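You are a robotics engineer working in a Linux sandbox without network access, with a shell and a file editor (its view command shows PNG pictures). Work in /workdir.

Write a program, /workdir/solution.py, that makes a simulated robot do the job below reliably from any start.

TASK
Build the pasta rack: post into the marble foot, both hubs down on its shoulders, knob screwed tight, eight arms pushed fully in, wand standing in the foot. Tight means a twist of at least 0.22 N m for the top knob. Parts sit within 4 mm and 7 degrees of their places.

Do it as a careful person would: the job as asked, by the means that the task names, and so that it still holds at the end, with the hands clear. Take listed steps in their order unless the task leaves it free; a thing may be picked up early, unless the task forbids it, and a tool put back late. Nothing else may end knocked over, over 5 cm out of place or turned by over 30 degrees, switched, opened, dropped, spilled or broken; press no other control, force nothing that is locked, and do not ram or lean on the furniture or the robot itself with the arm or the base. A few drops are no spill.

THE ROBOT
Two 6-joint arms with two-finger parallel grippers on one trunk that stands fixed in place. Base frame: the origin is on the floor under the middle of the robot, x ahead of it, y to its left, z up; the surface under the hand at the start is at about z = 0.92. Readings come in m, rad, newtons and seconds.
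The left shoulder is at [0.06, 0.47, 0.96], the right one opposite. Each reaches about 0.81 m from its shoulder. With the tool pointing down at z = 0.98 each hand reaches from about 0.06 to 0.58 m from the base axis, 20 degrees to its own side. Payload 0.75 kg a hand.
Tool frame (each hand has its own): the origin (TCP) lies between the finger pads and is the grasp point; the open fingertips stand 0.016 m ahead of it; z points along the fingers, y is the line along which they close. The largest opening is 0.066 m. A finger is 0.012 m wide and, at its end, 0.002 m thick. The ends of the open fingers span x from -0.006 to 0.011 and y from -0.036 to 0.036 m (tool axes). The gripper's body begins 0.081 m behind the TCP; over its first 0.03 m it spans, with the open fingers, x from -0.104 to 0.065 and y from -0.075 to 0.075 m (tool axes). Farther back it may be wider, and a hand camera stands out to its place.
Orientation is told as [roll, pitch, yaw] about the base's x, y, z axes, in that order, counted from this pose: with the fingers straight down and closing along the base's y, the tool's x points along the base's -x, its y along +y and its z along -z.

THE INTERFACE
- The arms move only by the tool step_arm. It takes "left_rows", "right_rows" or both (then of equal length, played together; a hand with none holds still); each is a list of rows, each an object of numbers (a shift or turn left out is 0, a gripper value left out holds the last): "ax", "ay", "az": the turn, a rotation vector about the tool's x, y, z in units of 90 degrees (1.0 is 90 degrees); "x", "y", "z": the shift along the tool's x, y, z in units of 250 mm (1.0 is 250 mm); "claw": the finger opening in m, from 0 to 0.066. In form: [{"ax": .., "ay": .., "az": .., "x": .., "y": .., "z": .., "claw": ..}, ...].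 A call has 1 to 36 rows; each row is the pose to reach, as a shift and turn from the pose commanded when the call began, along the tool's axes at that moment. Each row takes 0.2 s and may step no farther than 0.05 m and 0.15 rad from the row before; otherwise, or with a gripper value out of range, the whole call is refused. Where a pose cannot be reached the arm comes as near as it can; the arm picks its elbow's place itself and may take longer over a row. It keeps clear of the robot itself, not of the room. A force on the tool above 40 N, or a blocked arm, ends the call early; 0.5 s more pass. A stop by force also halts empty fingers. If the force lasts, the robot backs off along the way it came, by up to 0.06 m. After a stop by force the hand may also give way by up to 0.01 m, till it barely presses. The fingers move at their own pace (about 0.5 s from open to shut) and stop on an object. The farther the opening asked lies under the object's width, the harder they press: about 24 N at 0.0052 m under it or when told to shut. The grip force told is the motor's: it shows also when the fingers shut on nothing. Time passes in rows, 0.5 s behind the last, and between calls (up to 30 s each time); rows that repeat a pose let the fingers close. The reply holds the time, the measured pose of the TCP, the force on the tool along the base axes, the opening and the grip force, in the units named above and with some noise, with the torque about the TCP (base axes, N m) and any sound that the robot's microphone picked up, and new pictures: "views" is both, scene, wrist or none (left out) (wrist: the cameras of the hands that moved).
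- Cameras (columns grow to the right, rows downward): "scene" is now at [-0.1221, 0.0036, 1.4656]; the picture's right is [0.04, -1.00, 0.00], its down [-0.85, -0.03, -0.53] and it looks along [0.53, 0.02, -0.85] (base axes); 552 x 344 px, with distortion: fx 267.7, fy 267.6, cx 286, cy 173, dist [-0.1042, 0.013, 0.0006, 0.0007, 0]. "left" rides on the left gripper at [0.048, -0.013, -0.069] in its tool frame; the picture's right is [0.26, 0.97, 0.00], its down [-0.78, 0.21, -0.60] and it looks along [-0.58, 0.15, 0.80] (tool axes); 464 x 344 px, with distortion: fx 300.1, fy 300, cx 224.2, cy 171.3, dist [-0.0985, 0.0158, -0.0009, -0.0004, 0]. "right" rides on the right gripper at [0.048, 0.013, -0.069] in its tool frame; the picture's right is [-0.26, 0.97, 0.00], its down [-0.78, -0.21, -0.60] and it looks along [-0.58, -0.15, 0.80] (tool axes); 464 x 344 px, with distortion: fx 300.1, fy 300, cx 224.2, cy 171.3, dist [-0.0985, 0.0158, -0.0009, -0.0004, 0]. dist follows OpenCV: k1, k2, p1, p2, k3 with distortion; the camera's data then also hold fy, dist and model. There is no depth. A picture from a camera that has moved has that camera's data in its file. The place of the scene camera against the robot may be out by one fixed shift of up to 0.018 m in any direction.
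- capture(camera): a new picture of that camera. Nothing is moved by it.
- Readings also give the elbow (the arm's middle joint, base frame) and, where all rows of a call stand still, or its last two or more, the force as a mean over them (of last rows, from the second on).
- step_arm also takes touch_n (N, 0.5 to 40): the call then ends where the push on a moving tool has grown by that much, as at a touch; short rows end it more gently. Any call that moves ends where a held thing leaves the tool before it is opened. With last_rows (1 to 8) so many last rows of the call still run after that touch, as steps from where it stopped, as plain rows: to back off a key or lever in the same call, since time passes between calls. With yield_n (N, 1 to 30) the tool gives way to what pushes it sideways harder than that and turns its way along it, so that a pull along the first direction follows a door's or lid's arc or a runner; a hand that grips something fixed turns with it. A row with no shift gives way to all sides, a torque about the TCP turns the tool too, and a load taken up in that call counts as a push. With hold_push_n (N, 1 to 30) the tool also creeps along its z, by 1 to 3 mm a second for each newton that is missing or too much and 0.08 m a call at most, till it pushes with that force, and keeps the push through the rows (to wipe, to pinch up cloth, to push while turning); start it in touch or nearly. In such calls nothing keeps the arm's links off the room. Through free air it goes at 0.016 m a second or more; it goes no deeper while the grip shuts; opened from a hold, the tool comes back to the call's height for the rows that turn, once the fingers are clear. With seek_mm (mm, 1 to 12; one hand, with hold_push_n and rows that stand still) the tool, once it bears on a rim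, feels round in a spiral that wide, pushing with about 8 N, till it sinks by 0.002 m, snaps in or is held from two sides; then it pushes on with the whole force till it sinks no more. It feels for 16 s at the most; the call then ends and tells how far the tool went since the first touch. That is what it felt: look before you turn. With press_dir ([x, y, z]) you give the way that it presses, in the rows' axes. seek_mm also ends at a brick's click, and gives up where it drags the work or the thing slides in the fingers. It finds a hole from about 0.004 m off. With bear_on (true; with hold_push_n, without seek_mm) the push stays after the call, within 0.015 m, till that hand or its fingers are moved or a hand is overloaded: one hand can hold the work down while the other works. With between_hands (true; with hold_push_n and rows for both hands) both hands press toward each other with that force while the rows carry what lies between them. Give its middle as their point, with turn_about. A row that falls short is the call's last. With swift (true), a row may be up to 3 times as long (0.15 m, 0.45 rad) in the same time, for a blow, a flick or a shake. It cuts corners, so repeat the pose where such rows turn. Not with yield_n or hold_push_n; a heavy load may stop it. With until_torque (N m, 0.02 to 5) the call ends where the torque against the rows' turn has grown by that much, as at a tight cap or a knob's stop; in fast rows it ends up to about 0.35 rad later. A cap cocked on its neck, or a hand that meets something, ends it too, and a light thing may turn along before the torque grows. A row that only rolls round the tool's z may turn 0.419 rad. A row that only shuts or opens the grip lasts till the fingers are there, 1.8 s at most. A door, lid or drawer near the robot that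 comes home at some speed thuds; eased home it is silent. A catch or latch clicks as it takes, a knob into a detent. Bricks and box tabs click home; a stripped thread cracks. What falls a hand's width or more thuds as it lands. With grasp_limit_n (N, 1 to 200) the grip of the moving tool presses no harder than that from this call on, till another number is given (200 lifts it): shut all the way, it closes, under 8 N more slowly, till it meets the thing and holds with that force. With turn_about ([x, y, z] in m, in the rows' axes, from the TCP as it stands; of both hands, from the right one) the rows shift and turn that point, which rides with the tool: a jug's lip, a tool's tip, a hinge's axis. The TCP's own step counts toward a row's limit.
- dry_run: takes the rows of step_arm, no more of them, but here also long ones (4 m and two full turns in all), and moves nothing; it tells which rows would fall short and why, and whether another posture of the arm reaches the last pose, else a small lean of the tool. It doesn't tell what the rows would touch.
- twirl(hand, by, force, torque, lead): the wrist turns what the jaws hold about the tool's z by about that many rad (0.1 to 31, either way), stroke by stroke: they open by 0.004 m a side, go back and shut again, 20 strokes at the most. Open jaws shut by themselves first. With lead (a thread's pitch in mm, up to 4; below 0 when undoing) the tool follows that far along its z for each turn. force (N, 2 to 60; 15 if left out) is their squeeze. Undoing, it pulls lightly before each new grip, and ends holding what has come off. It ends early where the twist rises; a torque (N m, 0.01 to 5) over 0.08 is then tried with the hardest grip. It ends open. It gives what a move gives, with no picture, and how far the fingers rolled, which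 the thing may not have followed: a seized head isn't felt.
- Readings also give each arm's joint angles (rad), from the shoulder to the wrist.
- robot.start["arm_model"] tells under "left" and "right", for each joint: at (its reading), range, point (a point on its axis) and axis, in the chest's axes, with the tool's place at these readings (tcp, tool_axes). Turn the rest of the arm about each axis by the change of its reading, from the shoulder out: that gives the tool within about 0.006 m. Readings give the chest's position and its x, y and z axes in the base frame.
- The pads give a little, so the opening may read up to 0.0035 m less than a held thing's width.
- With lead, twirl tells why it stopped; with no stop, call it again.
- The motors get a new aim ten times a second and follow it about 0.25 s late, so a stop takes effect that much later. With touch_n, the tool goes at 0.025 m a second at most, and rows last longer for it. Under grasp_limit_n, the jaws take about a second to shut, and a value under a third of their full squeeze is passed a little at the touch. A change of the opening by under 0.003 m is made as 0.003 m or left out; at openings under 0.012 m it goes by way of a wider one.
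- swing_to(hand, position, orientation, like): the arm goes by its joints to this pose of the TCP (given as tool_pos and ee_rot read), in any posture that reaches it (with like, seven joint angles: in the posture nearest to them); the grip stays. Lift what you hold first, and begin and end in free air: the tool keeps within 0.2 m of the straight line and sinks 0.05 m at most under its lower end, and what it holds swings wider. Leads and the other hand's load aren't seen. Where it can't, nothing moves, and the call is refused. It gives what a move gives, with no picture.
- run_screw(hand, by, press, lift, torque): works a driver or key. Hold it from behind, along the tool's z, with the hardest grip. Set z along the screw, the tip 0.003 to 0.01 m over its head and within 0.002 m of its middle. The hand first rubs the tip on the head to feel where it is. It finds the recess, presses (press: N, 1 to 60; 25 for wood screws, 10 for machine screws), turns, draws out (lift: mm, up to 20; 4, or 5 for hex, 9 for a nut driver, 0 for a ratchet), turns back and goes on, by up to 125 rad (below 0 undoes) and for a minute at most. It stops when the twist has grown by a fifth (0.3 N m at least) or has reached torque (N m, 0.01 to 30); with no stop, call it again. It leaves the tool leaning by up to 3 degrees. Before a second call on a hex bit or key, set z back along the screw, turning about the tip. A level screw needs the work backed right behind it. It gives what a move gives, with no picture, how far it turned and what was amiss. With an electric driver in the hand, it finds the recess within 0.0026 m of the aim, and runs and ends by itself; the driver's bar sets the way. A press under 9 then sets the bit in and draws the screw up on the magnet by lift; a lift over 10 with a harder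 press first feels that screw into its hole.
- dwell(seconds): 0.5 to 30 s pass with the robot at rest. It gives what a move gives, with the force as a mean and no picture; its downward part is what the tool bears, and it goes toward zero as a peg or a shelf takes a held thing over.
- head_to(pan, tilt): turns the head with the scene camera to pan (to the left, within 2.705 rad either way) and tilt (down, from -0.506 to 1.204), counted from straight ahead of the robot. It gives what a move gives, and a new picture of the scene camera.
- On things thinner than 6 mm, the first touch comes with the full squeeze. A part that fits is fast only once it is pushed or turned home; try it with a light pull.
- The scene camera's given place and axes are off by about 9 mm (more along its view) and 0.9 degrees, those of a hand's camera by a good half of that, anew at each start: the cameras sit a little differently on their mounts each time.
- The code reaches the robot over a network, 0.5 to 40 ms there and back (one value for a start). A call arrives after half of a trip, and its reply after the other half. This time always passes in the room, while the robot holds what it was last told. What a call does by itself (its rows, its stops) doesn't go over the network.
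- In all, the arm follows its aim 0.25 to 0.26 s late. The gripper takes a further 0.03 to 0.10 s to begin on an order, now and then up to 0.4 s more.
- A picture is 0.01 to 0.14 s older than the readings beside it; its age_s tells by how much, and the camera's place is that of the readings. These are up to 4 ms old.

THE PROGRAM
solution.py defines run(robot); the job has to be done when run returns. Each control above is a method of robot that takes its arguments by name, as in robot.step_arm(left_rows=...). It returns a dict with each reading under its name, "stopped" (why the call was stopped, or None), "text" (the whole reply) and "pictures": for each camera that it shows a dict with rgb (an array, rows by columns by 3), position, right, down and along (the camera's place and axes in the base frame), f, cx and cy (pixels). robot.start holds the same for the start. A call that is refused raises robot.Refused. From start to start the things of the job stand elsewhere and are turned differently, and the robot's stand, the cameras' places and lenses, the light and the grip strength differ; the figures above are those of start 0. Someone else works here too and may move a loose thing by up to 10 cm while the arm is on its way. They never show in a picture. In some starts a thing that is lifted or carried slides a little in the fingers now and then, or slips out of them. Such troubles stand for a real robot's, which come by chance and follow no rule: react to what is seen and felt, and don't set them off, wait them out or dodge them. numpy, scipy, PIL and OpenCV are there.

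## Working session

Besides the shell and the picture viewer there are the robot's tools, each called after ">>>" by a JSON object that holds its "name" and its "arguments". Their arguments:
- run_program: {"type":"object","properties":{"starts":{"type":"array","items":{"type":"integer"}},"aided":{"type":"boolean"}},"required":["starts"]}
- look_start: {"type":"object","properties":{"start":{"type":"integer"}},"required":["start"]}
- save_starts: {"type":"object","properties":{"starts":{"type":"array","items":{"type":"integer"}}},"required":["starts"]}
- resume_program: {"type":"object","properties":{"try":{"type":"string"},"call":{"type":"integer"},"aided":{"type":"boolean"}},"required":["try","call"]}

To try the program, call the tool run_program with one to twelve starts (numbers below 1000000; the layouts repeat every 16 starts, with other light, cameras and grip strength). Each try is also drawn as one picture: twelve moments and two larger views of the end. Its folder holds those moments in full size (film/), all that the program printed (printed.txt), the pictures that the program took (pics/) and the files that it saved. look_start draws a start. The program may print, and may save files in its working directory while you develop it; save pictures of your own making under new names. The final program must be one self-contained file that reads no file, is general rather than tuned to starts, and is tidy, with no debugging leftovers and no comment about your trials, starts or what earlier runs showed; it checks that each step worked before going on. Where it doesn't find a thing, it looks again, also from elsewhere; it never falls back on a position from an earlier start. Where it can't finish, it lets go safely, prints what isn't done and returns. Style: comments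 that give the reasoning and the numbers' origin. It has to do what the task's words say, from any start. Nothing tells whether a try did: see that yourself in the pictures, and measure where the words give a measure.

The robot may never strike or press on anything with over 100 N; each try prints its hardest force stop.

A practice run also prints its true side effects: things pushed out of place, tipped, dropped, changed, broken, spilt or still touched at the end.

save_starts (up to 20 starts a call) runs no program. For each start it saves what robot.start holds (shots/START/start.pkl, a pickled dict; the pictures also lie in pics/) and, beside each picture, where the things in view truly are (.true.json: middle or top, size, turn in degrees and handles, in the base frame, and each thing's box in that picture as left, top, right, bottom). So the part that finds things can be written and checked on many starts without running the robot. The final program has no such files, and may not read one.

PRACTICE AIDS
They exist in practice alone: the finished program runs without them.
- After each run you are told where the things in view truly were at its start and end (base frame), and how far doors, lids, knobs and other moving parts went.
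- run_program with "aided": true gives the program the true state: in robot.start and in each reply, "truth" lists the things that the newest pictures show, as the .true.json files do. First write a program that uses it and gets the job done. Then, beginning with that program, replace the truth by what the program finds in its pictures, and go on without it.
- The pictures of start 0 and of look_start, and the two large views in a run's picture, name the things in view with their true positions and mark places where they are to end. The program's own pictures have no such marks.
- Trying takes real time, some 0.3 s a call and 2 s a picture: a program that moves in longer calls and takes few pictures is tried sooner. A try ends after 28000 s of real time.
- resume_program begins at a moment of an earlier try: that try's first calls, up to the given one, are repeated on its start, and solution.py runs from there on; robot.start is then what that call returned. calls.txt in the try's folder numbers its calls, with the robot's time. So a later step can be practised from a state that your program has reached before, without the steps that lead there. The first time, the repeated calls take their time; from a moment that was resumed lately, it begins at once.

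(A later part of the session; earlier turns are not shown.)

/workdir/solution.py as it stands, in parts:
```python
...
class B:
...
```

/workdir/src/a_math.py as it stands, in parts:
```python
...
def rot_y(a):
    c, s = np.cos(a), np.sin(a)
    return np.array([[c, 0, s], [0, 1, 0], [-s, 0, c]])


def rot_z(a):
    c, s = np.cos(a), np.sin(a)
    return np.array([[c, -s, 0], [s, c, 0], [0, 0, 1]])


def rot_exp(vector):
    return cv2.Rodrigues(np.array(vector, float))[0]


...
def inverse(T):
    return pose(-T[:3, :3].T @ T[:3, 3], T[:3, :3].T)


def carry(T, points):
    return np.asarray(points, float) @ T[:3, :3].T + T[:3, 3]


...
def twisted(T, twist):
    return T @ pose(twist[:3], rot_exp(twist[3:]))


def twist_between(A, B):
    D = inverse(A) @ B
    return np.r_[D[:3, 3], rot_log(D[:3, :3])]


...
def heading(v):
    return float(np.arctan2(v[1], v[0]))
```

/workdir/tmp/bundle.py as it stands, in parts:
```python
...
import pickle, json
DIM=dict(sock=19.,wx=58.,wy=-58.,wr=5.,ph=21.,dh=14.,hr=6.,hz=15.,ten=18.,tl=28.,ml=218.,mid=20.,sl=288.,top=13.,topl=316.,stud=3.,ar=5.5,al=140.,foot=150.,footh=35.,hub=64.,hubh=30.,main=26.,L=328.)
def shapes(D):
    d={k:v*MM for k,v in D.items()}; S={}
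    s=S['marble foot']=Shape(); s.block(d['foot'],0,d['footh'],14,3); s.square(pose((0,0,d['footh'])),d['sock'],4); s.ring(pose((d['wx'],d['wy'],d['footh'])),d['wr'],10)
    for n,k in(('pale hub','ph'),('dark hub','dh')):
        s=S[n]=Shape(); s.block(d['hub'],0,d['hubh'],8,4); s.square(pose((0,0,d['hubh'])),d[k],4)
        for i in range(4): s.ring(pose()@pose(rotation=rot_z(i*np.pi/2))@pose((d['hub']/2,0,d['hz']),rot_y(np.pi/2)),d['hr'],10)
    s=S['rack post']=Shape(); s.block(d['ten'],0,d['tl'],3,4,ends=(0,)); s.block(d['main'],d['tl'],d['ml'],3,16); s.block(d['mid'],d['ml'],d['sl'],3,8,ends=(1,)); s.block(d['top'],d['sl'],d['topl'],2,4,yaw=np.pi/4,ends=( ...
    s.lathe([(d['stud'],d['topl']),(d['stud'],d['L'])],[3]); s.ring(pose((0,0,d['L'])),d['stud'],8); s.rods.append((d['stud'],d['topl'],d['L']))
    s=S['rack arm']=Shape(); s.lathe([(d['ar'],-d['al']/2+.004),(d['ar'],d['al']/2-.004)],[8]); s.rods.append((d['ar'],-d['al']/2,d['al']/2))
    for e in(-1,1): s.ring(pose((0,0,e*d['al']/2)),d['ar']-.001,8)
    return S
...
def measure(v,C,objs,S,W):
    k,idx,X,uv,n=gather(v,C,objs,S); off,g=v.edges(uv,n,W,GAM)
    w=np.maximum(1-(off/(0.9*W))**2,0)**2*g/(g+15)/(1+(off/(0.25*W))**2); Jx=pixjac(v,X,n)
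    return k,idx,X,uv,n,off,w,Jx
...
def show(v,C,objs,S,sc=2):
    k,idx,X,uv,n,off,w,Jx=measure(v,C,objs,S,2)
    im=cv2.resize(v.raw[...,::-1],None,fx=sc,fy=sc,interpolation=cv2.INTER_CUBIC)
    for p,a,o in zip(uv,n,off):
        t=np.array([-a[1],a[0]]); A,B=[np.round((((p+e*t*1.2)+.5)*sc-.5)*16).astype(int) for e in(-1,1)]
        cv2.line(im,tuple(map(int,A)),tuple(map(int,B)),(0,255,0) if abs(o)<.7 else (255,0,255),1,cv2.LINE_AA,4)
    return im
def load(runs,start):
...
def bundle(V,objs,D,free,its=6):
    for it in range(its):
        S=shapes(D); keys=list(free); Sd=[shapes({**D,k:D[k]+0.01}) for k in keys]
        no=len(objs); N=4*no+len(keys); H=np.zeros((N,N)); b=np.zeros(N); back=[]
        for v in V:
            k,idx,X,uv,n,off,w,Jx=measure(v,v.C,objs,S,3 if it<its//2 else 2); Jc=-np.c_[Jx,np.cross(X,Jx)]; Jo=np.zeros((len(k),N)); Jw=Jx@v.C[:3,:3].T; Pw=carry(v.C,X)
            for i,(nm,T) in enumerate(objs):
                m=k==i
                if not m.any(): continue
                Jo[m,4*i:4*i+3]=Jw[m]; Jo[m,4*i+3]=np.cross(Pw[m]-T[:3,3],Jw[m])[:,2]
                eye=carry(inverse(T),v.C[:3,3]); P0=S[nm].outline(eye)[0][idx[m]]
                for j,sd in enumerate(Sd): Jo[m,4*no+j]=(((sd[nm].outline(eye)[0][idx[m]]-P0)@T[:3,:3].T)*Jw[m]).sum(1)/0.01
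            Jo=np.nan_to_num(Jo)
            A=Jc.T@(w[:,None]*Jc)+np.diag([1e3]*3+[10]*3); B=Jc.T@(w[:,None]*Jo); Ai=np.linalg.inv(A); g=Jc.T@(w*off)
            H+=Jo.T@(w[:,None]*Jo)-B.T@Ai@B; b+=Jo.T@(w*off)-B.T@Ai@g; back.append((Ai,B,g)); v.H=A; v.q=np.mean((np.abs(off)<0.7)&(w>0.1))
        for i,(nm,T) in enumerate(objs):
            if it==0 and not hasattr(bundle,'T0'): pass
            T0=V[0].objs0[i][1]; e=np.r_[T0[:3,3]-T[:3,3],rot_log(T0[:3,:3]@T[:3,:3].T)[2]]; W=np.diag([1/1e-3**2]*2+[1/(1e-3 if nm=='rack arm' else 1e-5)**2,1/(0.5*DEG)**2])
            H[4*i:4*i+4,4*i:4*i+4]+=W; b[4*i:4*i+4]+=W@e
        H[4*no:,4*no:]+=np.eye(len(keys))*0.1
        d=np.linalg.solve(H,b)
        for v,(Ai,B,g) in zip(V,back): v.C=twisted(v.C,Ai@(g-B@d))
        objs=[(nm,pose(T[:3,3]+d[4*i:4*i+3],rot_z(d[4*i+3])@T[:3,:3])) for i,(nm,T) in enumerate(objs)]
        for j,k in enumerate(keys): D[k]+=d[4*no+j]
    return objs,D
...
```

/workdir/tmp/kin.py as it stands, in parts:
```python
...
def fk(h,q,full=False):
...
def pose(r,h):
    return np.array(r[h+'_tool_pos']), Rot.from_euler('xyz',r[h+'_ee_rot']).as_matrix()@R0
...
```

View /workdir/tmp/s1.png

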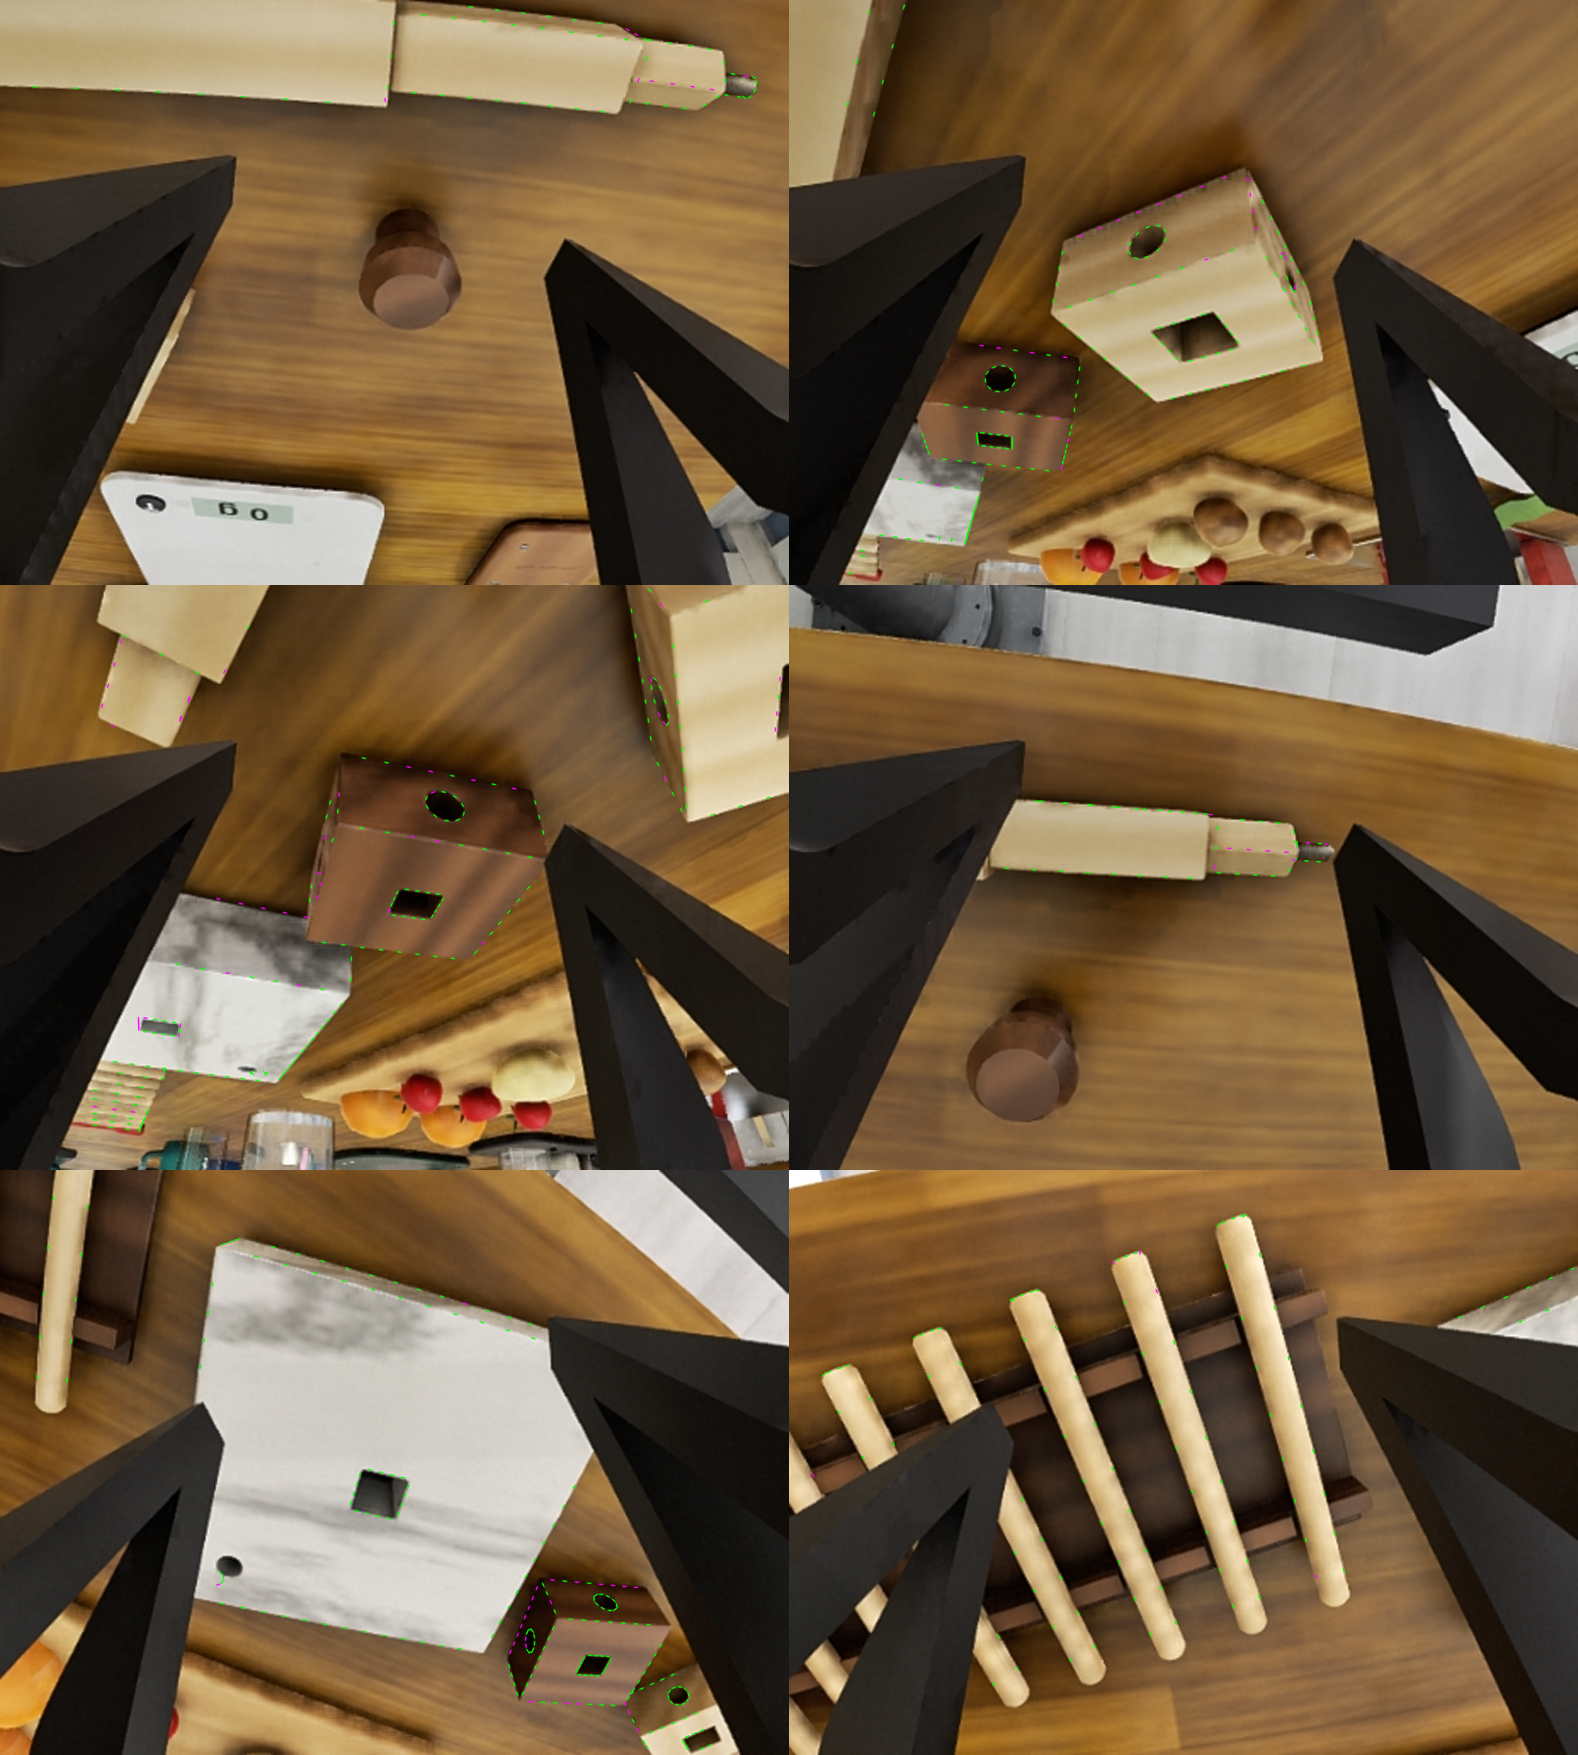

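```bash
cd /workdir/tmp; sed -i 's/yaw=np.pi\/4,ends/yaw=D["ty"]*DEG,ends/; s/wx=58.,wy=-58.,wr=5./wx=55.,wy=-55.,wr=5.,ty=30./; s/\[1\/1e-3\*\*2\]\*2/[1\/1e-4**2]*2/; s/np.eye(len(keys))\*0.1/np.eye(len(keys))*0.03/' bundle.py
cat > b2.py <<'E'
from bundle import *
import bundle as B
objs,V=pickle.load(open('/workdir/tmp/b0.pkl','rb'))
V=[v for v in V if v.q>0.65]
B.GAM=1.0
for ty in(-30,-22,22,30,38,45,52,60):
    D=dict(DIM); D['ty']=ty; S=shapes(D); q=[]
    for v in V[:12]:
        k,idx,X,uv,n,off,w,Jx=measure(v,v.C,objs,S,2); z=carry(inverse(objs[1][1])@v.C,X)[:,2]; m=(k==1)&(z>.288)&(z<.3161); q+=list(w[m])
    print(ty,np.mean(q))
D=dict(DIM); D['ty']=float(sys.argv[1]); free=[k for k in D]
objs,D=bundle(V,objs,D,free,10)
print({k:round(float(x),2) for k,x in D.items()}, np.mean([v.q for v in V]))
for n,T in objs[:5]: print(n,np.round(T[:3,3],4),round(heading(T[:3,2 if n.startswith('rack') else 0])/DEG,2))
pickle.dump((objs,V,D),open('/workdir/tmp/b1.pkl','wb'))
S=shapes(D)
ims=[]
for i,(x,y) in((0,(340,0)),(9,(215,105))):
    im=show(V[i],V[i].C,objs,S,7); ims.append(im[y*7:(y+80)*7,x*7:(x+115)*7]); 
cv2.imwrite('/workdir/tmp/s1.png',np.hstack(ims))
E
time python3 b2.py 40
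```

```text
-30 0.277133909688036
-22 0.24956783316979045
22 0.32015970480613876
30 0.29650418364036235
38 0.3787644364646622
45 0.49751817696898115
52 0.3614507534091632
60 0.277133909688036
{'sock': 18.87, 'wx': 52.08, 'wy': -51.99, 'wr': 5.34, 'ty': 48.37, 'ph': 20.7, 'dh': 14.2, 'hr': 5.43, 'hz': 14.69, 'ten': 17.25, 'tl': 27.93, 'ml': 219.66, 'mid': 19.5, 'sl': 284.91, 'top': 12.56, 'topl': 314.03, 'stud': 1.82, 'ar': 5.54, 'al': 139.91, 'foot': 149.62, 'footh': 33.71, 'hub': 63.63, 'hubh': 29.07, 'main': 25.87, 'L': 327.07} 0.9059406655458008
marble foot [3.812e-01 1.000e-04 9.200e-01] 16.04
rack post [0.3198 0.1603 0.933 ] 92.99
pale hub [0.4328 0.2721 0.92  ] 65.49
dark hub [0.4149 0.1548 0.92  ] -66.65
rack arm [ 0.3539 -0.1421  0.9404] 11.53
real	0m21.072s
user	0m39.622s
sys	0m0.675s
```

View /workdir/tmp/s1.png

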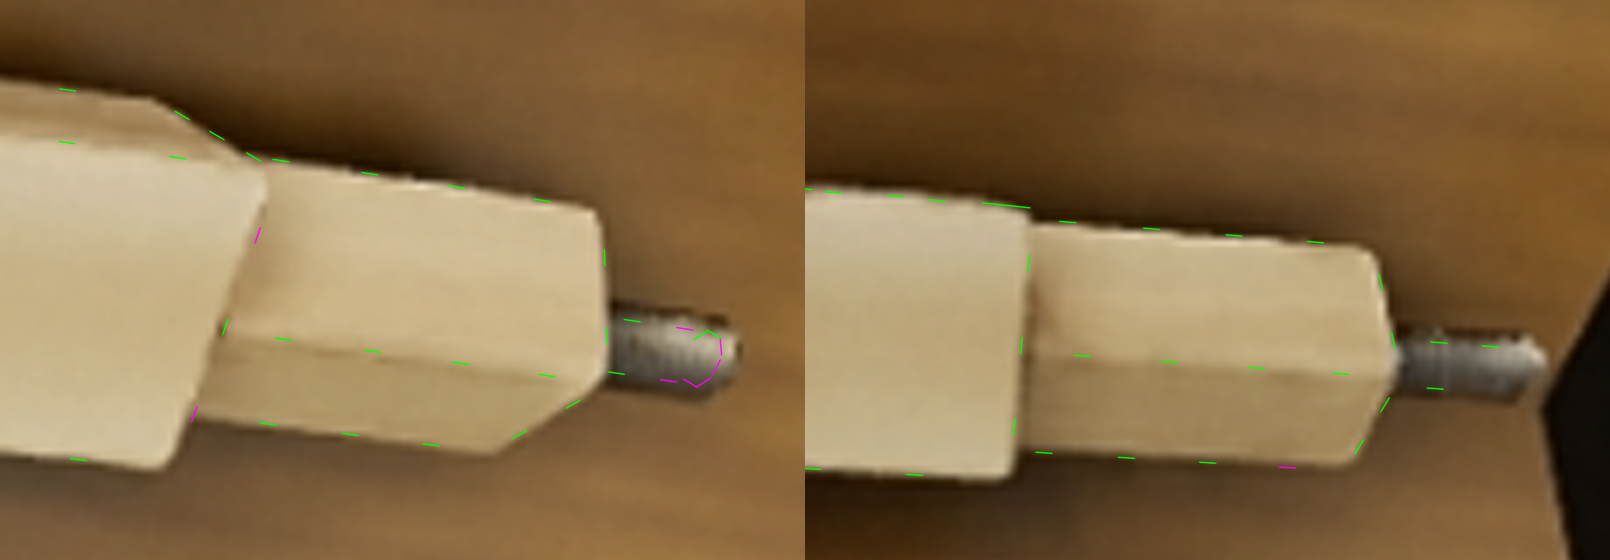

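```bash
cd /workdir/tmp; cat > em.py <<'E'
from bundle import *
from kin import fk, ik
from scipy.optimize import least_squares
objs,V,D=pickle.load(open('/workdir/tmp/b1.pkl','rb'))
MOUNT={'right':pose([0.04801,0.01254,-0.06979],rot_exp([-0.44817,-0.58284,1.75862])),'left':pose([0.04813,-0.01279,-0.06997],rot_exp([-0.54348,-0.41855,1.26322]))}
def grav(h,q):
    p,R,ax,pts=fk(h,q,True); w=pts[3]
    ms=[(0.8,pts[1]+0.6*(pts[2]-pts[1]),1),(0.33,pts[2]+0.35*(w-pts[2]),2),(0.41,pts[2]+0.85*(w-pts[2]),3),(0.12,w+0.04*R[:,2],4),(0.55,w+0.1*R[:,2]-0.01*R[:,0],5)]
    return np.array([sum(np.cross(c-pts[j],[0,0,-9.81*m])@ax[j] for m,c,l in ms if l>=j) for j in range(6)])
def prep(V,h):
    out=[];prev=None
    for v in V:
        if v.hand!=h: continue
        q=np.array(v.r[h+'_joint angles'])[JI]
        out.append(dict(q=q,tau=grav(h,q),v=v,e=(q-v.qc) if v.qc is not None else np.zeros(6)))
    return out
if __name__=='__main__':
  for h in('right','left'):
    Dt=[d for d in prep(V,h) if d['v'].q>0.8]
    d=[twist_between(pose(*fk(h,x['q']))@MOUNT[h],x['v'].told) for x in Dt]; print(h,len(Dt),'told vs fk',np.std(d,0)*[1e3,1e3,1e3,57,57,57])
    def model(x,d,mode):
        dq=x[:6].copy()
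        if mode>=1: dq+=x[12:18]*d['tau']
        if mode>=2: dq+=x[18:24]*np.tanh(d['tau']/np.array([1,.3,.2,.05,.05,.02]))
        if mode>=3: dq+=x[24:30]*np.tanh(d['e']/0.003)
        if mode>=4: dq+=x[30:36]*d['q']
        T0=pose(*fk(h,d['q'])); T=pose(*fk(h,d['q']+dq))
        return twisted(T@inverse(T0)@d['v'].told,x[6:12])
    for mode in range(5):
        def res(x):
            r=[]
            for d in Dt:
                e=twist_between(d['v'].C,model(x,d,mode)); Cv=np.linalg.inv(d['v'].H)*0.5**2+np.diag([1e-3**2]*3+[(0.15*DEG)**2]*3)
                r.append(np.linalg.solve(np.linalg.cholesky(Cv),e))
            return np.r_[np.concatenate(r),x[:6]/0.1,x[6:9]/0.003,x[9:12]/0.01,x[12:]/0.05]
        s=least_squares(res,np.zeros(36),loss='soft_l1',f_scale=2); x=s.x
        E=np.array([twist_between(d['v'].C,model(x,d,mode)) for d in Dt])*[1e3,1e3,1e3,57.3,57.3,57.3]
        print(' mode',mode,'cost',round(s.cost),'res',np.round(1.48*np.median(np.abs(E),0),2))
        print('   off',np.round(x[:6]/DEG,2),'mount',np.round(x[6:9]*1e3,1),np.round(x[9:12]/DEG,2))
        for k,nm in enumerate(['comp','lash','dir','gain'][:mode]): print('   ',nm,np.round(x[12+6*k:18+6*k]/DEG,2))
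E
time python3 em.py
```

```text
right 39 told vs fk [0.3088217  0.31216387 0.31889996 0.07608923 0.08007983 0.0511838 ]
 mode 0 cost 89 res [1.54 1.32 1.01 0.2  0.18 0.08]
   off [-1.89 -0.39  0.54  4.95 -0.19  3.06] mount [ 0.8  1.  -0.8] [ 0.04 -0.12 -0.12]
 mode 1 cost 82 res [1.45 1.16 0.8  0.2  0.15 0.1 ]
   off [-1.89 -0.57  0.56  4.94 -0.17  3.05] mount [ 0.8  1.  -0.7] [ 0.   -0.11 -0.11]
    comp [-0.    0.03  0.01 -0.09 -0.23 -0.27]
 mode 2 cost 80 res [1.32 1.18 0.8  0.21 0.16 0.08]
   off [-1.9   0.39  0.54  4.95 -0.18  3.03] mount [ 0.8  1.  -0.7] [ 0.02 -0.11 -0.11]
    comp [ 0.    0.03 -0.03  0.08  0.27 -0.94]
    lash [-0.   -0.96  0.13 -0.05 -0.12  0.02]
 mode 3 cost 77 res [1.37 1.04 0.79 0.2  0.12 0.08]
   off [-1.92  0.83  0.44  4.95 -0.17  3.02] mount [ 0.7  1.  -0.7] [ 0.   -0.13 -0.11]
    comp [-0.    0.03  0.02  0.12  0.23 -0.83]
    lash [ 0.   -1.4   0.11 -0.09 -0.11  0.02]
    dir [ 0.01  0.    0.04  0.01 -0.06  0.06]
 mode 4 cost 74 res [1.17 1.23 0.73 0.18 0.15 0.09]
   off [-1.84  0.3   0.79  4.96 -0.25  2.99] mount [ 0.7  1.1 -0.8] [-0.   -0.12 -0.11]
    comp [-0.    0.2  -0.14  0.13  0.31 -0.66]
    lash [-0.   -1.59  0.2  -0.09 -0.1   0.03]
    dir [ 0.04  0.01  0.04  0.02 -0.06  0.07]
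    gain [-0.11 -0.81  0.05  0.01  0.05 -0.02]
left 35 told vs fk [0.48156567 0.52560808 0.36196287 0.04810452 0.06562564 0.04522881]
 mode 0 cost 389 res [4.33 3.47 2.35 0.46 0.54 0.26]
   off [ 1.32 -0.95  1.21 -2.17 -3.11 -5.23] mount [-3.  -1.  -2.5] [ 0.26 -1.04 -0.39]
 mode 1 cost 346 res [4.19 3.49 2.26 0.47 0.51 0.22]
   off [ 1.31 -1.51  3.02 -1.99 -3.19 -5.23] mount [-2.7 -0.7 -2.1] [ 0.33 -0.97 -0.38]
    comp [-0.    0.09 -0.51  0.91  0.87  0.65]
 mode 2 cost 326 res [4.3  3.63 1.9  0.38 0.49 0.17]
   off [ 1.39 -1.37  1.93 -2.   -3.16 -5.21] mount [-2.5 -0.6 -2. ] [ 0.27 -0.92 -0.38]
    comp [-0.    0.1  -0.33  0.76 -1.88  0.94]
    lash [-0.   -0.23  0.48  0.02  0.62 -0.03]
 mode 3 cost 315 res [4.07 3.47 1.78 0.32 0.45 0.21]
   off [ 1.36 -1.45  1.53 -1.96 -3.19 -5.23] mount [-2.5 -0.6 -2.2] [ 0.26 -0.93 -0.4 ]
    comp [-0.    0.12 -0.18  0.6  -2.63  0.79]
    lash [-0.   -0.25  0.38  0.04  0.71 -0.11]
    dir [0.14 0.1  0.15 0.12 0.08 0.2 ]
 mode 4 cost 297 res [4.56 3.14 1.32 0.36 0.47 0.36]
   off [ 1.1  -1.58  1.61 -2.   -3.05 -5.24] mount [-2.4 -0.6 -1.5] [ 0.2  -0.98 -0.45]
    comp [-0.    0.15 -0.3   0.25 -3.    1.58]
    lash [ 0.   -0.29  0.4   0.03  0.74 -0.2 ]
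    dir [0.07 0.13 0.2  0.28 0.09 0.37]
    gain [ 0.63  0.06  0.18  0.04 -0.02 -0.03]
real	0m24.156s
user	0m25.549s
sys	0m0.120s
```

```bash
cd /workdir/tmp; cat > em2.py <<'E'
from em import *
S=shapes(D)
objs0,V=pickle.load(open('/workdir/tmp/b0.pkl','rb'))
for h,x in(('left',np.r_[np.array([1.32,-0.95,1.21,-2.17,-3.11,-5.23])*DEG,-.003,-.001,-.0025,np.array([.26,-1,-.39])*DEG]),('right',np.r_[np.array([-1.89,-0.39,0.54,4.95,-0.19,3.06])*DEG,.0008,.001,-.0008,0,0,0])):
    Dt=prep(V,h)
    def model(x,d,mode=0):
        dq=x[:6].copy()
        if mode>=1: dq+=x[12:18]*d['tau']
        if mode>=2: dq+=x[18:24]*np.tanh(d['tau']/np.array([1,.3,.2,.05,.05,.02]))
        T0=pose(*fk(h,d['q'])); T=pose(*fk(h,d['q']+dq))
        return twisted(T@inverse(T0)@d['v'].told,x[6:12])
    x=np.r_[x,np.zeros(12)]
    for it,mode in enumerate((0,0,0,1,2)):
        for d in Dt:
            v=d['v']; C0=model(x,d,mode); C=C0; P=np.diag([1/2e-3**2]*3+[1/(0.4*DEG)**2]*3)*0.3
            for W in(8,6,4,3,3,2,2):
                k,idx,X,uv,n,off,w,Jx=measure(v,C,objs,S,W); Jm=-np.c_[Jx,np.cross(X,Jx)]; v.H=Jm.T@(w[:,None]*Jm)+1e-3*P
                C=twisted(C,np.linalg.solve(v.H+P*(W>2),Jm.T@(w*off)+(W>2)*P@twist_between(C,C0)))
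            v.C=C; v.q=np.mean((np.abs(off)<0.7)&(w>0.1)); v.n=len(off)
        G=[d for d in Dt if d['v'].q>0.8]
        Ls=[np.linalg.inv(np.linalg.cholesky(np.linalg.inv(d['v'].H)*0.5**2+np.diag([.5e-3**2]*3+[(0.1*DEG)**2]*3))) for d in G]
        res=lambda x:np.r_[np.concatenate([L@twist_between(d['v'].C,model(x,d,mode)) for d,L in zip(G,Ls)]),x[:6]/0.1,x[6:9]/0.003,x[9:12]/0.01,x[12:]/0.02]
        s=least_squares(res,x,loss='soft_l1',f_scale=2); x=s.x
        E=np.array([twist_between(d['v'].C,model(x,d,mode)) for d in G])*[1e3,1e3,1e3,57.3,57.3,57.3]
        if it<2: continue
        print(h,len(G),len(Dt),'mode',mode,'cost',round(s.cost),'res',np.round(1.48*np.median(np.abs(E),0),2))
        print('   off',np.round(x[:6]/DEG,2),'mount',np.round(x[6:9]*1e3,1),np.round(x[9:12]/DEG,2),'comp',np.round(x[12:18]/DEG,2),'lash',np.round(x[18:]/DEG,2))
    if h=='left':
        for d,e in zip(G,E): print(d['v'].n,round(d['v'].q,2),np.round(e,1),np.round(d['q'],1))
E
time python3 em2.py
```

```text
left 36 51 mode 0 cost 647 res [4.7  4.6  1.68 0.61 0.66 0.4 ]
   off [ 1.53 -0.29  0.71 -2.14 -3.14 -4.87] mount [-1.3  0.6 -4.5] [ 0.17 -1.38 -0.43] comp [0. 0. 0. 0. 0. 0.] lash [0. 0. 0. 0. 0. 0.]
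left 35 51 mode 1 cost 571 res [5.02 4.65 1.11 0.6  0.64 0.36]
   off [ 1.49 -0.44  2.92 -2.07 -3.24 -4.99] mount [-1.1  0.7 -4. ] [ 0.2  -1.33 -0.47] comp [-0.    0.   -0.62  0.49  0.61 -1.79] lash [0. 0. 0. 0. 0. 0.]
left 38 51 mode 2 cost 646 res [4.58 4.64 1.01 0.58 0.55 0.37]
   off [ 1.47 -0.71  2.7  -2.04 -3.21 -5.08] mount [-0.7  0.7 -3.7] [ 0.22 -1.29 -0.49] comp [ 0.    0.02 -0.58  0.44  0.11  0.42] lash [-0.    0.14  0.11  0.03  0.14 -0.1 ]
185 0.89 [ 4.5  1.3  2.5  0.  -0.9 -0.3] [ 0.3 -0.1  1.9  0.2  1.1 -0.8]
216 0.81 [ 4.4  1.2  1.2 -0.  -0.9 -0.1] [ 0.7  0.   1.8  0.1  1.1 -0.4]
114 0.81 [-0.   6.6  0.5  0.2  0.  -0.2] [0.5 0.  1.4 0.3 2.2 0.6]
327 0.87 [ 6.3 -2.9 -1.  -0.2 -0.6 -0.2] [ 1.2 -0.2  1.5 -0.2  1.6 -0.3]
274 0.88 [ 5.  -0.2 -1.9  0.2 -0.6 -0.1] [ 1.   0.1  1.1  0.1  1.8 -0.4]
217 0.88 [ 6.4  3.  -1.1  0.4 -0.6 -0.3] [ 0.5  0.   1.3  0.4  2.  -0.4]
278 0.9 [ 2.4  5.3 -0.1  0.7 -0.3 -0.5] [ 0.4  0.2  1.2  0.9  2.  -0.3]
269 0.91 [-3.6  5.2  0.6  0.6  0.4 -0.7] [0.2 0.3 1.3 1.3 2.  0.8]
198 0.85 [-5.3  1.4  3.   0.2  0.8 -0.8] [0.1 0.3 1.5 1.6 1.7 0.9]
234 0.86 [-5.1 -1.5  2.9 -0.1  0.8 -0.6] [0.1 0.3 1.5 1.5 1.5 1.2]
209 0.88 [-2.3 -0.3  1.  -0.1  0.4 -0.2] [0.5 0.  1.9 1.5 0.8 1.1]
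217 0.94 [-1.4  3.4  0.4  0.3  0.3 -0.2] [ 0.6 -0.1  2.   1.4  1.1  0.6]
203 0.82 [ 2.7  5.5 -0.1  0.7 -0.2 -0. ] [ 0.7 -0.3  2.1  1.   1.   0.4]
258 0.81 [ 5.8  4.5  0.1  0.6 -0.7 -0.3] [ 0.8 -0.6  2.2  0.7  0.8  0.1]
196 0.9 [ 0.7  4.5  0.3  0.5 -0.3 -0.1] [ 0.8 -0.2  1.8  0.6  0.9  1. ]
233 0.89 [ 5.6  4.3 -0.4  0.4 -0.5 -0.1] [ 0.9 -0.2  1.5  0.5  1.5  0.6]
280 0.85 [ 4.   3.1 -0.1  0.3 -0.6 -0.2] [ 0.8  0.4  0.8  0.2  2.1 -0.2]
310 0.95 [ 1.8 -3.5 -0.9 -0.1 -0.2  0. ] [ 1.3  0.3  0.8 -0.5  2.1 -0.9]
303 0.9 [ 1.  -3.9  0.3 -0.1 -0.2  0. ] [ 1.4  0.3  0.7 -0.9  2.1 -1.6]
153 0.9 [ 1.1 -1.3 -1.4 -0.3 -0.3 -0.1] [ 1.   0.6  0.6 -0.4  1.6 -2.1]
225 0.94 [-0.1 -1.2 -1.5 -0.2 -0.  -0.1] [ 1.   0.3  1.1 -0.4  1.2 -2.3]
171 0.86 [ 3.  -2.   0.3 -0.5 -0.4 -0.6] [ 0.5  0.2  1.3  0.4  1.2 -2.3]
256 0.87 [ 1.6 -3.1 -0.5 -0.4 -0.2 -0.2] [ 0.5 -0.   1.5  0.   1.2 -2.1]
227 0.96 [-2.5 -3.7  0.3 -0.5  0.3 -0.3] [ 0.6 -0.1  1.4  0.2  0.9 -2.9]
264 0.89 [-2.  -3.8  0.5 -0.4  0.2 -0.3] [ 0.6 -0.5  2.2  0.   0.4 -2.6]
370 0.87 [-5.3  4.   1.6  0.5  0.4 -0.3] [ 1.3 -0.8  2.4 -1.2  0.4 -2.4]
367 0.89 [-4.1  2.1  0.7  0.5  0.4 -0.1] [ 1.4 -0.4  2.3 -1.4  0.6 -2.1]
289 0.94 [-4.1 -0.8  0.2 -0.1  0.8  0. ] [ 1.3 -0.3  2.2 -1.5  0.7 -1.4]
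329 0.89 [-3.9 -5.2  0.2 -0.7  0.4 -0.3] [ 1.1 -1.   2.6 -1.1  0.5 -1.3]
189 0.87 [-3.2  0.4 -0.2  0.5  0.2 -0.2] [ 0.8 -0.3  2.3 -1.  -0.4 -2.3]
298 0.89 [-0.8  4.4  0.8  0.8  0.2 -0.3] [ 0.5 -0.4  2.3 -1.6 -0.8 -2.9]
233 0.91 [-3.3 -3.  -0.6 -0.7  0.6 -0.4] [ 0.4 -0.5  2.3 -1.5 -0.7 -1.3]
273 0.91 [-1.  -4.8  1.5 -1.   0.2 -0.4] [ 0.2 -0.5  2.4 -1.7 -0.7 -0.5]
277 0.81 [-4.9 -1.4  1.5  0.   0.9 -0.3] [ 1.3 -0.5  2.4  1.4 -0.8  1.9]
327 0.92 [-2.2 -5.   1.8 -0.9 -0.2 -0.6] [ 0.2 -0.6  2.5  1.5  0.6  2.6]
181 0.88 [-1.1 -3.8  0.5 -0.8  0.3 -0.3] [ 0.5 -0.4  2.1  1.2  0.5  2.7]
230 0.91 [-4.2 -1.9  1.  -0.4  0.5 -0.4] [ 0.4 -0.6  2.4  1.7  0.6  1.6]
160 0.94 [ 0.4 -2.7 -1.5 -0.6 -0.3 -0.2] [ 0.9  0.6  0.5  0.1  1.6 -2.8]
right 41 41 mode 0 cost 214 res [1.5  1.21 0.85 0.23 0.23 0.09]
   off [-1.92 -0.38  0.54  4.94 -0.18  3.04] mount [ 0.7  0.9 -1. ] [ 0.03 -0.12 -0.14] comp [0. 0. 0. 0. 0. 0.] lash [0. 0. 0. 0. 0. 0.]
right 41 41 mode 1 cost 192 res [1.57 1.16 0.68 0.21 0.21 0.1 ]
   off [-1.92 -0.62  0.59  4.93 -0.17  3.02] mount [ 0.7  0.9 -0.7] [-0.   -0.11 -0.13] comp [ 0.    0.04  0.   -0.02 -0.2  -0.13] lash [0. 0. 0. 0. 0. 0.]
right 41 41 mode 2 cost 190 res [1.53 1.12 0.69 0.2  0.22 0.11]
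   off [-1.92 -0.26  0.64  4.94 -0.17  3.01] mount [ 0.7  0.9 -0.8] [ 0.01 -0.11 -0.12] comp [-0.    0.04 -0.02  0.06  0.12 -0.38] lash [ 0.   -0.35  0.03 -0.02 -0.08  0.01]
real	0m49.309s
user	0m54.753s
sys	0m2.926s
```

```bash
cd /workdir/tmp; cat > em3.py <<'E'
from em import *
S=shapes(D)
objs0,V=pickle.load(open('/workdir/tmp/b0.pkl','rb'))
def fkx(h,q,e):
    # e: 6x6 twist before each joint
    s=-1 if h=='left' else 1
    T=twisted(pose([0.06,-0.47*s,0.96]),e[0])@pose(rotation=rot_z(s*q[0]))
    T=twisted(T,e[1])@pose(rotation=rot_y(q[1]))@pose([0.059549,0,0.3])
    T=twisted(T,e[2])@pose(rotation=rot_y(q[2]))@pose([0,0,0.3])
    T=twisted(T,e[3])@pose(rotation=rot_z(s*q[3]))
    T=twisted(T,e[4])@pose(rotation=rot_y(q[4]))
    T=twisted(T,e[5])@pose(rotation=rot_z(s*q[5]))@pose([0,0,0.1997])
    return T
def model(h,x,d):
    dq=x[:6]+x[12:18]*d['tau']+x[18:24]*np.tanh(d['tau']/np.array([1,.3,.2,.05,.05,.02]))
    return twisted(fkx(h,d['q']+dq,x[24:60].reshape(6,6))@d['M'],x[6:12])
if __name__=='__main__':
 for h,x in(('left',np.r_[np.array([1.32,-0.95,1.21,-2.17,-3.11,-5.23])*DEG,-.003,-.001,-.0025,np.array([.26,-1,-.39])*DEG]),('right',np.r_[np.array([-1.89,-0.39,0.54,4.95,-0.19,3.06])*DEG,.0008,.001,-.0008,0,0,0])):
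    Dt=prep(V,h)
    for d in Dt: d['M']=inverse(pose(*fk(h,d['q'])))@d['v'].told
    x=np.r_[x,np.zeros(48)]
    for it,(name,free) in enumerate((('base',np.r_[:12,24:29]),)*3+(('base+comp',np.r_[:18,24:29]),('base+comp+lash',np.r_[:29]),('all',np.r_[:60]))):
        if it<4:
          for d in Dt:
            v=d['v']; C0=model(h,x,d); C=C0; P=np.diag([1/2e-3**2]*3+[1/(0.4*DEG)**2]*3)*0.3
            for W in(8,6,4,3,3,2,2):
                k,idx,X,uv,n,off,w,Jx=measure(v,C,objs,S,W); Jm=-np.c_[Jx,np.cross(X,Jx)]; v.H=Jm.T@(w[:,None]*Jm)+1e-3*P
                C=twisted(C,np.linalg.solve(v.H+P*(W>2),Jm.T@(w*off)+(W>2)*P@twist_between(C,C0)))
            v.C=C; v.q=np.mean((np.abs(off)<0.7)&(w>0.1)); v.n=len(off)
        G=[d for d in Dt if d['v'].q>0.8]
        Ls=[np.linalg.inv(np.linalg.cholesky(np.linalg.inv(d['v'].H)*0.5**2+np.diag([.3e-3**2]*3+[(0.05*DEG)**2]*3))) for d in G]
        sig=np.r_[[.1]*6,[.003]*3,[.01]*3,[.01]*12,[.005,.005,.005,.02,.02,.02],[.001,.001,.001,.003,.003,.003]*5]
        def res(y):
            z=x.copy(); z[free]=y
            return np.r_[np.concatenate([L@twist_between(d['v'].C,model(h,z,d)) for d,L in zip(G,Ls)]),y/sig[free]]
        s=least_squares(res,x[free],x_scale=sig[free],loss='soft_l1',f_scale=2,max_nfev=12); x[free]=s.x
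        E=np.array([twist_between(d['v'].C,model(h,x,d)) for d in G])*[1e3,1e3,1e3,57.3,57.3,57.3]
        if it<2: continue
        print(h,len(G),len(Dt),name,'cost',round(s.cost),'res',np.round(1.48*np.median(np.abs(E),0),2))
        print('   off',np.round(x[:6]/DEG,2),'mount',np.round(x[6:9]*1e3,1),np.round(x[9:12]/DEG,2),'comp',np.round(x[12:18]/DEG,2),'lash',np.round(x[18:24]/DEG,2))
        print(np.round(x[24:60].reshape(6,6)*[1e3,1e3,1e3,57.3,57.3,57.3],2)[:6 if name=='all' else 1])
E
time python3 em3.py
```

```text
left 47 51 base cost 172 res [0.55 0.55 0.37 0.11 0.11 0.09]
   off [ 0.5  -0.26 -0.02 -1.85 -3.1  -5.98] mount [-1.9  0.4 -4.1] [ 0.25 -0.7  -0.27] comp [0. 0. 0. 0. 0. 0.] lash [0. 0. 0. 0. 0. 0.]
[[-10.59  -2.65   0.08   0.53   0.31   0.  ]]
left 47 51 base+comp cost 162 res [0.49 0.48 0.43 0.11 0.11 0.09]
   off [ 0.51 -0.35  0.59 -1.86 -3.09 -5.91] mount [-1.8  0.5 -4.4] [ 0.22 -0.73 -0.23] comp [ 0.    0.   -0.16 -0.09 -0.05 -0.21] lash [0. 0. 0. 0. 0. 0.]
[[-10.17  -2.91  -0.27   0.56   0.32   0.  ]]
left 47 51 base+comp+lash cost 149 res [0.53 0.51 0.43 0.11 0.1  0.09]
   off [ 0.51 -0.48  0.5  -1.85 -3.09 -5.92] mount [-1.8  0.5 -4.3] [ 0.23 -0.74 -0.24] comp [ 0.   -0.   -0.13  0.05 -0.08 -0.13] lash [-0.    0.18  0.01 -0.04  0.    0.01]
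[[-10.16  -2.84  -0.17   0.54   0.28   0.  ]]
left 47 51 all cost 130 res [0.41 0.56 0.4  0.12 0.09 0.1 ]
   off [ 0.42 -0.61  0.56 -1.86 -3.09 -5.85] mount [-1.8  0.3 -4.2] [ 0.23 -0.75 -0.23] comp [ 0.    0.01 -0.13 -0.01 -0.07 -0.1 ] lash [ 0.    0.19  0.01 -0.03  0.02 -0.01]
[[-1.027e+01 -2.960e+00  8.500e-01  5.800e-01  3.200e-01 -2.000e-02]
 [-1.000e-02 -8.000e-02  3.000e-02 -1.000e-02 -0.000e+00 -0.000e+00]
 [-1.300e-01 -8.000e-02 -6.400e-01  5.000e-02  0.000e+00 -2.000e-02]
 [ 3.500e-01 -8.000e-02  1.600e-01  7.000e-02 -5.000e-02  0.000e+00]
 [ 1.000e-02 -4.000e-02  1.600e-01  4.000e-02 -0.000e+00  0.000e+00]
 [-0.000e+00 -4.000e-02 -3.200e-01  3.000e-02 -0.000e+00  0.000e+00]]
right 41 41 base cost 67 res [0.46 0.38 0.58 0.05 0.06 0.07]
   off [-1.57  0.02  0.21  4.73 -0.16  3.17] mount [0.8 0.5 0.4] [0.   0.01 0.09] comp [0. 0. 0. 0. 0. 0.] lash [0. 0. 0. 0. 0. 0.]
[[ 0.62 -3.01 -1.1   0.32 -0.09  0.  ]]
right 41 41 base+comp cost 63 res [0.56 0.35 0.56 0.05 0.07 0.07]
   off [-1.58 -0.03 -0.07  4.73 -0.16  3.15] mount [0.8 0.4 0.5] [0.01 0.   0.09] comp [0.   0.01 0.09 0.03 0.03 0.27] lash [0. 0. 0. 0. 0. 0.]
[[ 0.62 -2.89 -1.01  0.34 -0.1   0.  ]]
right 41 41 base+comp+lash cost 63 res [0.54 0.36 0.56 0.06 0.07 0.07]
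   off [-1.58 -0.18 -0.07  4.73 -0.16  3.15] mount [0.8 0.4 0.5] [0.01 0.   0.08] comp [-0.    0.01  0.09  0.01  0.04 -0.05] lash [ 0.    0.14 -0.    0.01 -0.    0.02]
[[ 0.61 -2.88 -1.    0.34 -0.1   0.  ]]
right 41 41 all cost 53 res [0.47 0.45 0.45 0.05 0.06 0.06]
   off [-1.49 -0.28  0.29  4.66 -0.16  3.18] mount [0.9 0.3 1. ] [0.01 0.   0.09] comp [-0.    0.02  0.02 -0.03  0.06 -0.02] lash [ 0.    0.1   0.   -0.01  0.    0.02]
[[ 0.19 -3.79 -0.09  0.27 -0.09 -0.06]
 [ 0.51  0.15 -0.    0.09 -0.   -0.  ]
 [ 0.04  0.15  0.21 -0.01  0.    0.02]
 [ 0.48  0.15  0.39  0.04 -0.07  0.  ]
 [-0.2  -0.1   0.39 -0.03 -0.    0.  ]
 [ 0.36 -0.1   0.05 -0.01 -0.    0.  ]]
real	0m45.633s
user	0m50.820s
sys	0m2.443s
```

```bash
cd /workdir
cd tmp; python3 - <<'E'
from kin import *
from em import grav
import pickle
import numpy as np
L=pickle.load(open('/workdir/runs/004_start0/log.pkl','rb'))
np.set_printoptions(suppress=True,linewidth=150)
for h in('right','left'):
    E=[];T=[];G=[];DQ=[];prev=None
    for l in L:
        if l['h']!=h: continue
        r=l['r']; q=np.array(r[h+'_joint angles'])[J]; p,R,ax,pts=fk(h,q,True)
        F=np.array(r[h+'_wrist_force']); M=np.array(r[h+'_moment'])
        tau=np.cross(ax,p-pts)@F+ax@M
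        if prev is not None and np.abs(l['q']-prev).max()>0 and abs(q[4])>0.5 and q[2]>0.6:
            E.append(q-l['q']);T.append(tau);G.append(grav(h,q));DQ.append(l['q']-prev)
        prev=l['q']
    E,T,G,DQ=map(np.array,(E,T,G,DQ))
    for j in range(6):
        A=np.c_[T[:,j],G[:,j],np.ones(len(E))]; c=np.linalg.lstsq(A,E[:,j],rcond=None)[0]
        A2=np.c_[np.sign(DQ[:,j]),G[:,j],np.sign(DQ[:,j])*np.abs(G[:,j]),np.ones(len(E))]; c2=np.linalg.lstsq(A2,E[:,j],rcond=None)[0]
        print(h,j,'e=[tau,g,1]',np.round(c,4),'res',round(np.std(A@c-E[:,j]),4),' e=[sgn,g,sgn|g|,1]',np.round(c2,4),round(np.std(A2@c2-E[:,j]),4),'tau sd',round(T[:,j].std(),2),'g',np.round([G[:,j].min(),G[:,j].max()],2))
E
```

```text
right 0 e=[tau,g,1] [0.0015 0.     0.0003] res 0.0046  e=[sgn,g,sgn|g|,1] [-0.0012  0.      0.      0.0001] 0.0047 tau sd 1.14 g [0. 0.]
right 1 e=[tau,g,1] [0.0036 0.0013 0.0018] res 0.013  e=[sgn,g,sgn|g|,1] [-0.0078  0.0028 -0.0011 -0.0038] 0.0069 tau sd 0.91 g [0.54 7.69]
right 2 e=[tau,g,1] [ 0.0035  0.0144 -0.0495] res 0.0048  e=[sgn,g,sgn|g|,1] [-0.019   0.0091  0.0028 -0.0294] 0.0038 tau sd 2.37 g [2.89 3.8 ]
right 3 e=[tau,g,1] [-0.0012 -0.0173 -0.0022] res 0.0063  e=[sgn,g,sgn|g|,1] [ 0.0027 -0.0195 -0.0143 -0.0023] 0.0058 tau sd 0.48 g [-0.56  0.39]
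right 4 e=[tau,g,1] [-0.001   0.0044  0.0004] res 0.0045  e=[sgn,g,sgn|g|,1] [-0.0033 -0.004   0.0006  0.0019] 0.0038 tau sd 1.53 g [-0.26  0.43]
right 5 e=[tau,g,1] [ 0.039   0.0367 -0.0002] res 0.0084  e=[sgn,g,sgn|g|,1] [-0.0027  0.0138  0.0054 -0.0004] 0.0082 tau sd 0.04 g [-0.05  0.05]
left 0 e=[tau,g,1] [0.0019 0.     0.0061] res 0.0064  e=[sgn,g,sgn|g|,1] [-0.0021  0.      0.      0.0053] 0.0064 tau sd 0.96 g [0. 0.]
left 1 e=[tau,g,1] [0.0076 0.0019 0.002 ] res 0.0122  e=[sgn,g,sgn|g|,1] [-0.0101  0.0031 -0.0008 -0.0009] 0.0051 tau sd 0.88 g [-0.21  6.35]
left 2 e=[tau,g,1] [ 0.0025  0.0054 -0.0162] res 0.0045  e=[sgn,g,sgn|g|,1] [ 0.0042  0.0032 -0.0029 -0.0081] 0.0035 tau sd 2.01 g [2.86 3.84]
left 3 e=[tau,g,1] [ 0.0077 -0.0072 -0.011 ] res 0.0105  e=[sgn,g,sgn|g|,1] [-0.0072 -0.0074  0.0158 -0.0105] 0.0103 tau sd 0.36 g [-0.57  0.37]
left 4 e=[tau,g,1] [0.0005 0.0111 0.0013] res 0.0063  e=[sgn,g,sgn|g|,1] [-0.0013  0.0052 -0.0124  0.0014] 0.0055 tau sd 1.39 g [-0.15  0.43]
left 5 e=[tau,g,1] [0.0569 0.0183 0.0023] res 0.0118  e=[sgn,g,sgn|g|,1] [-0.0023  0.0393  0.0331  0.002 ] 0.0119 tau sd 0.04 g [-0.05  0.05]
```

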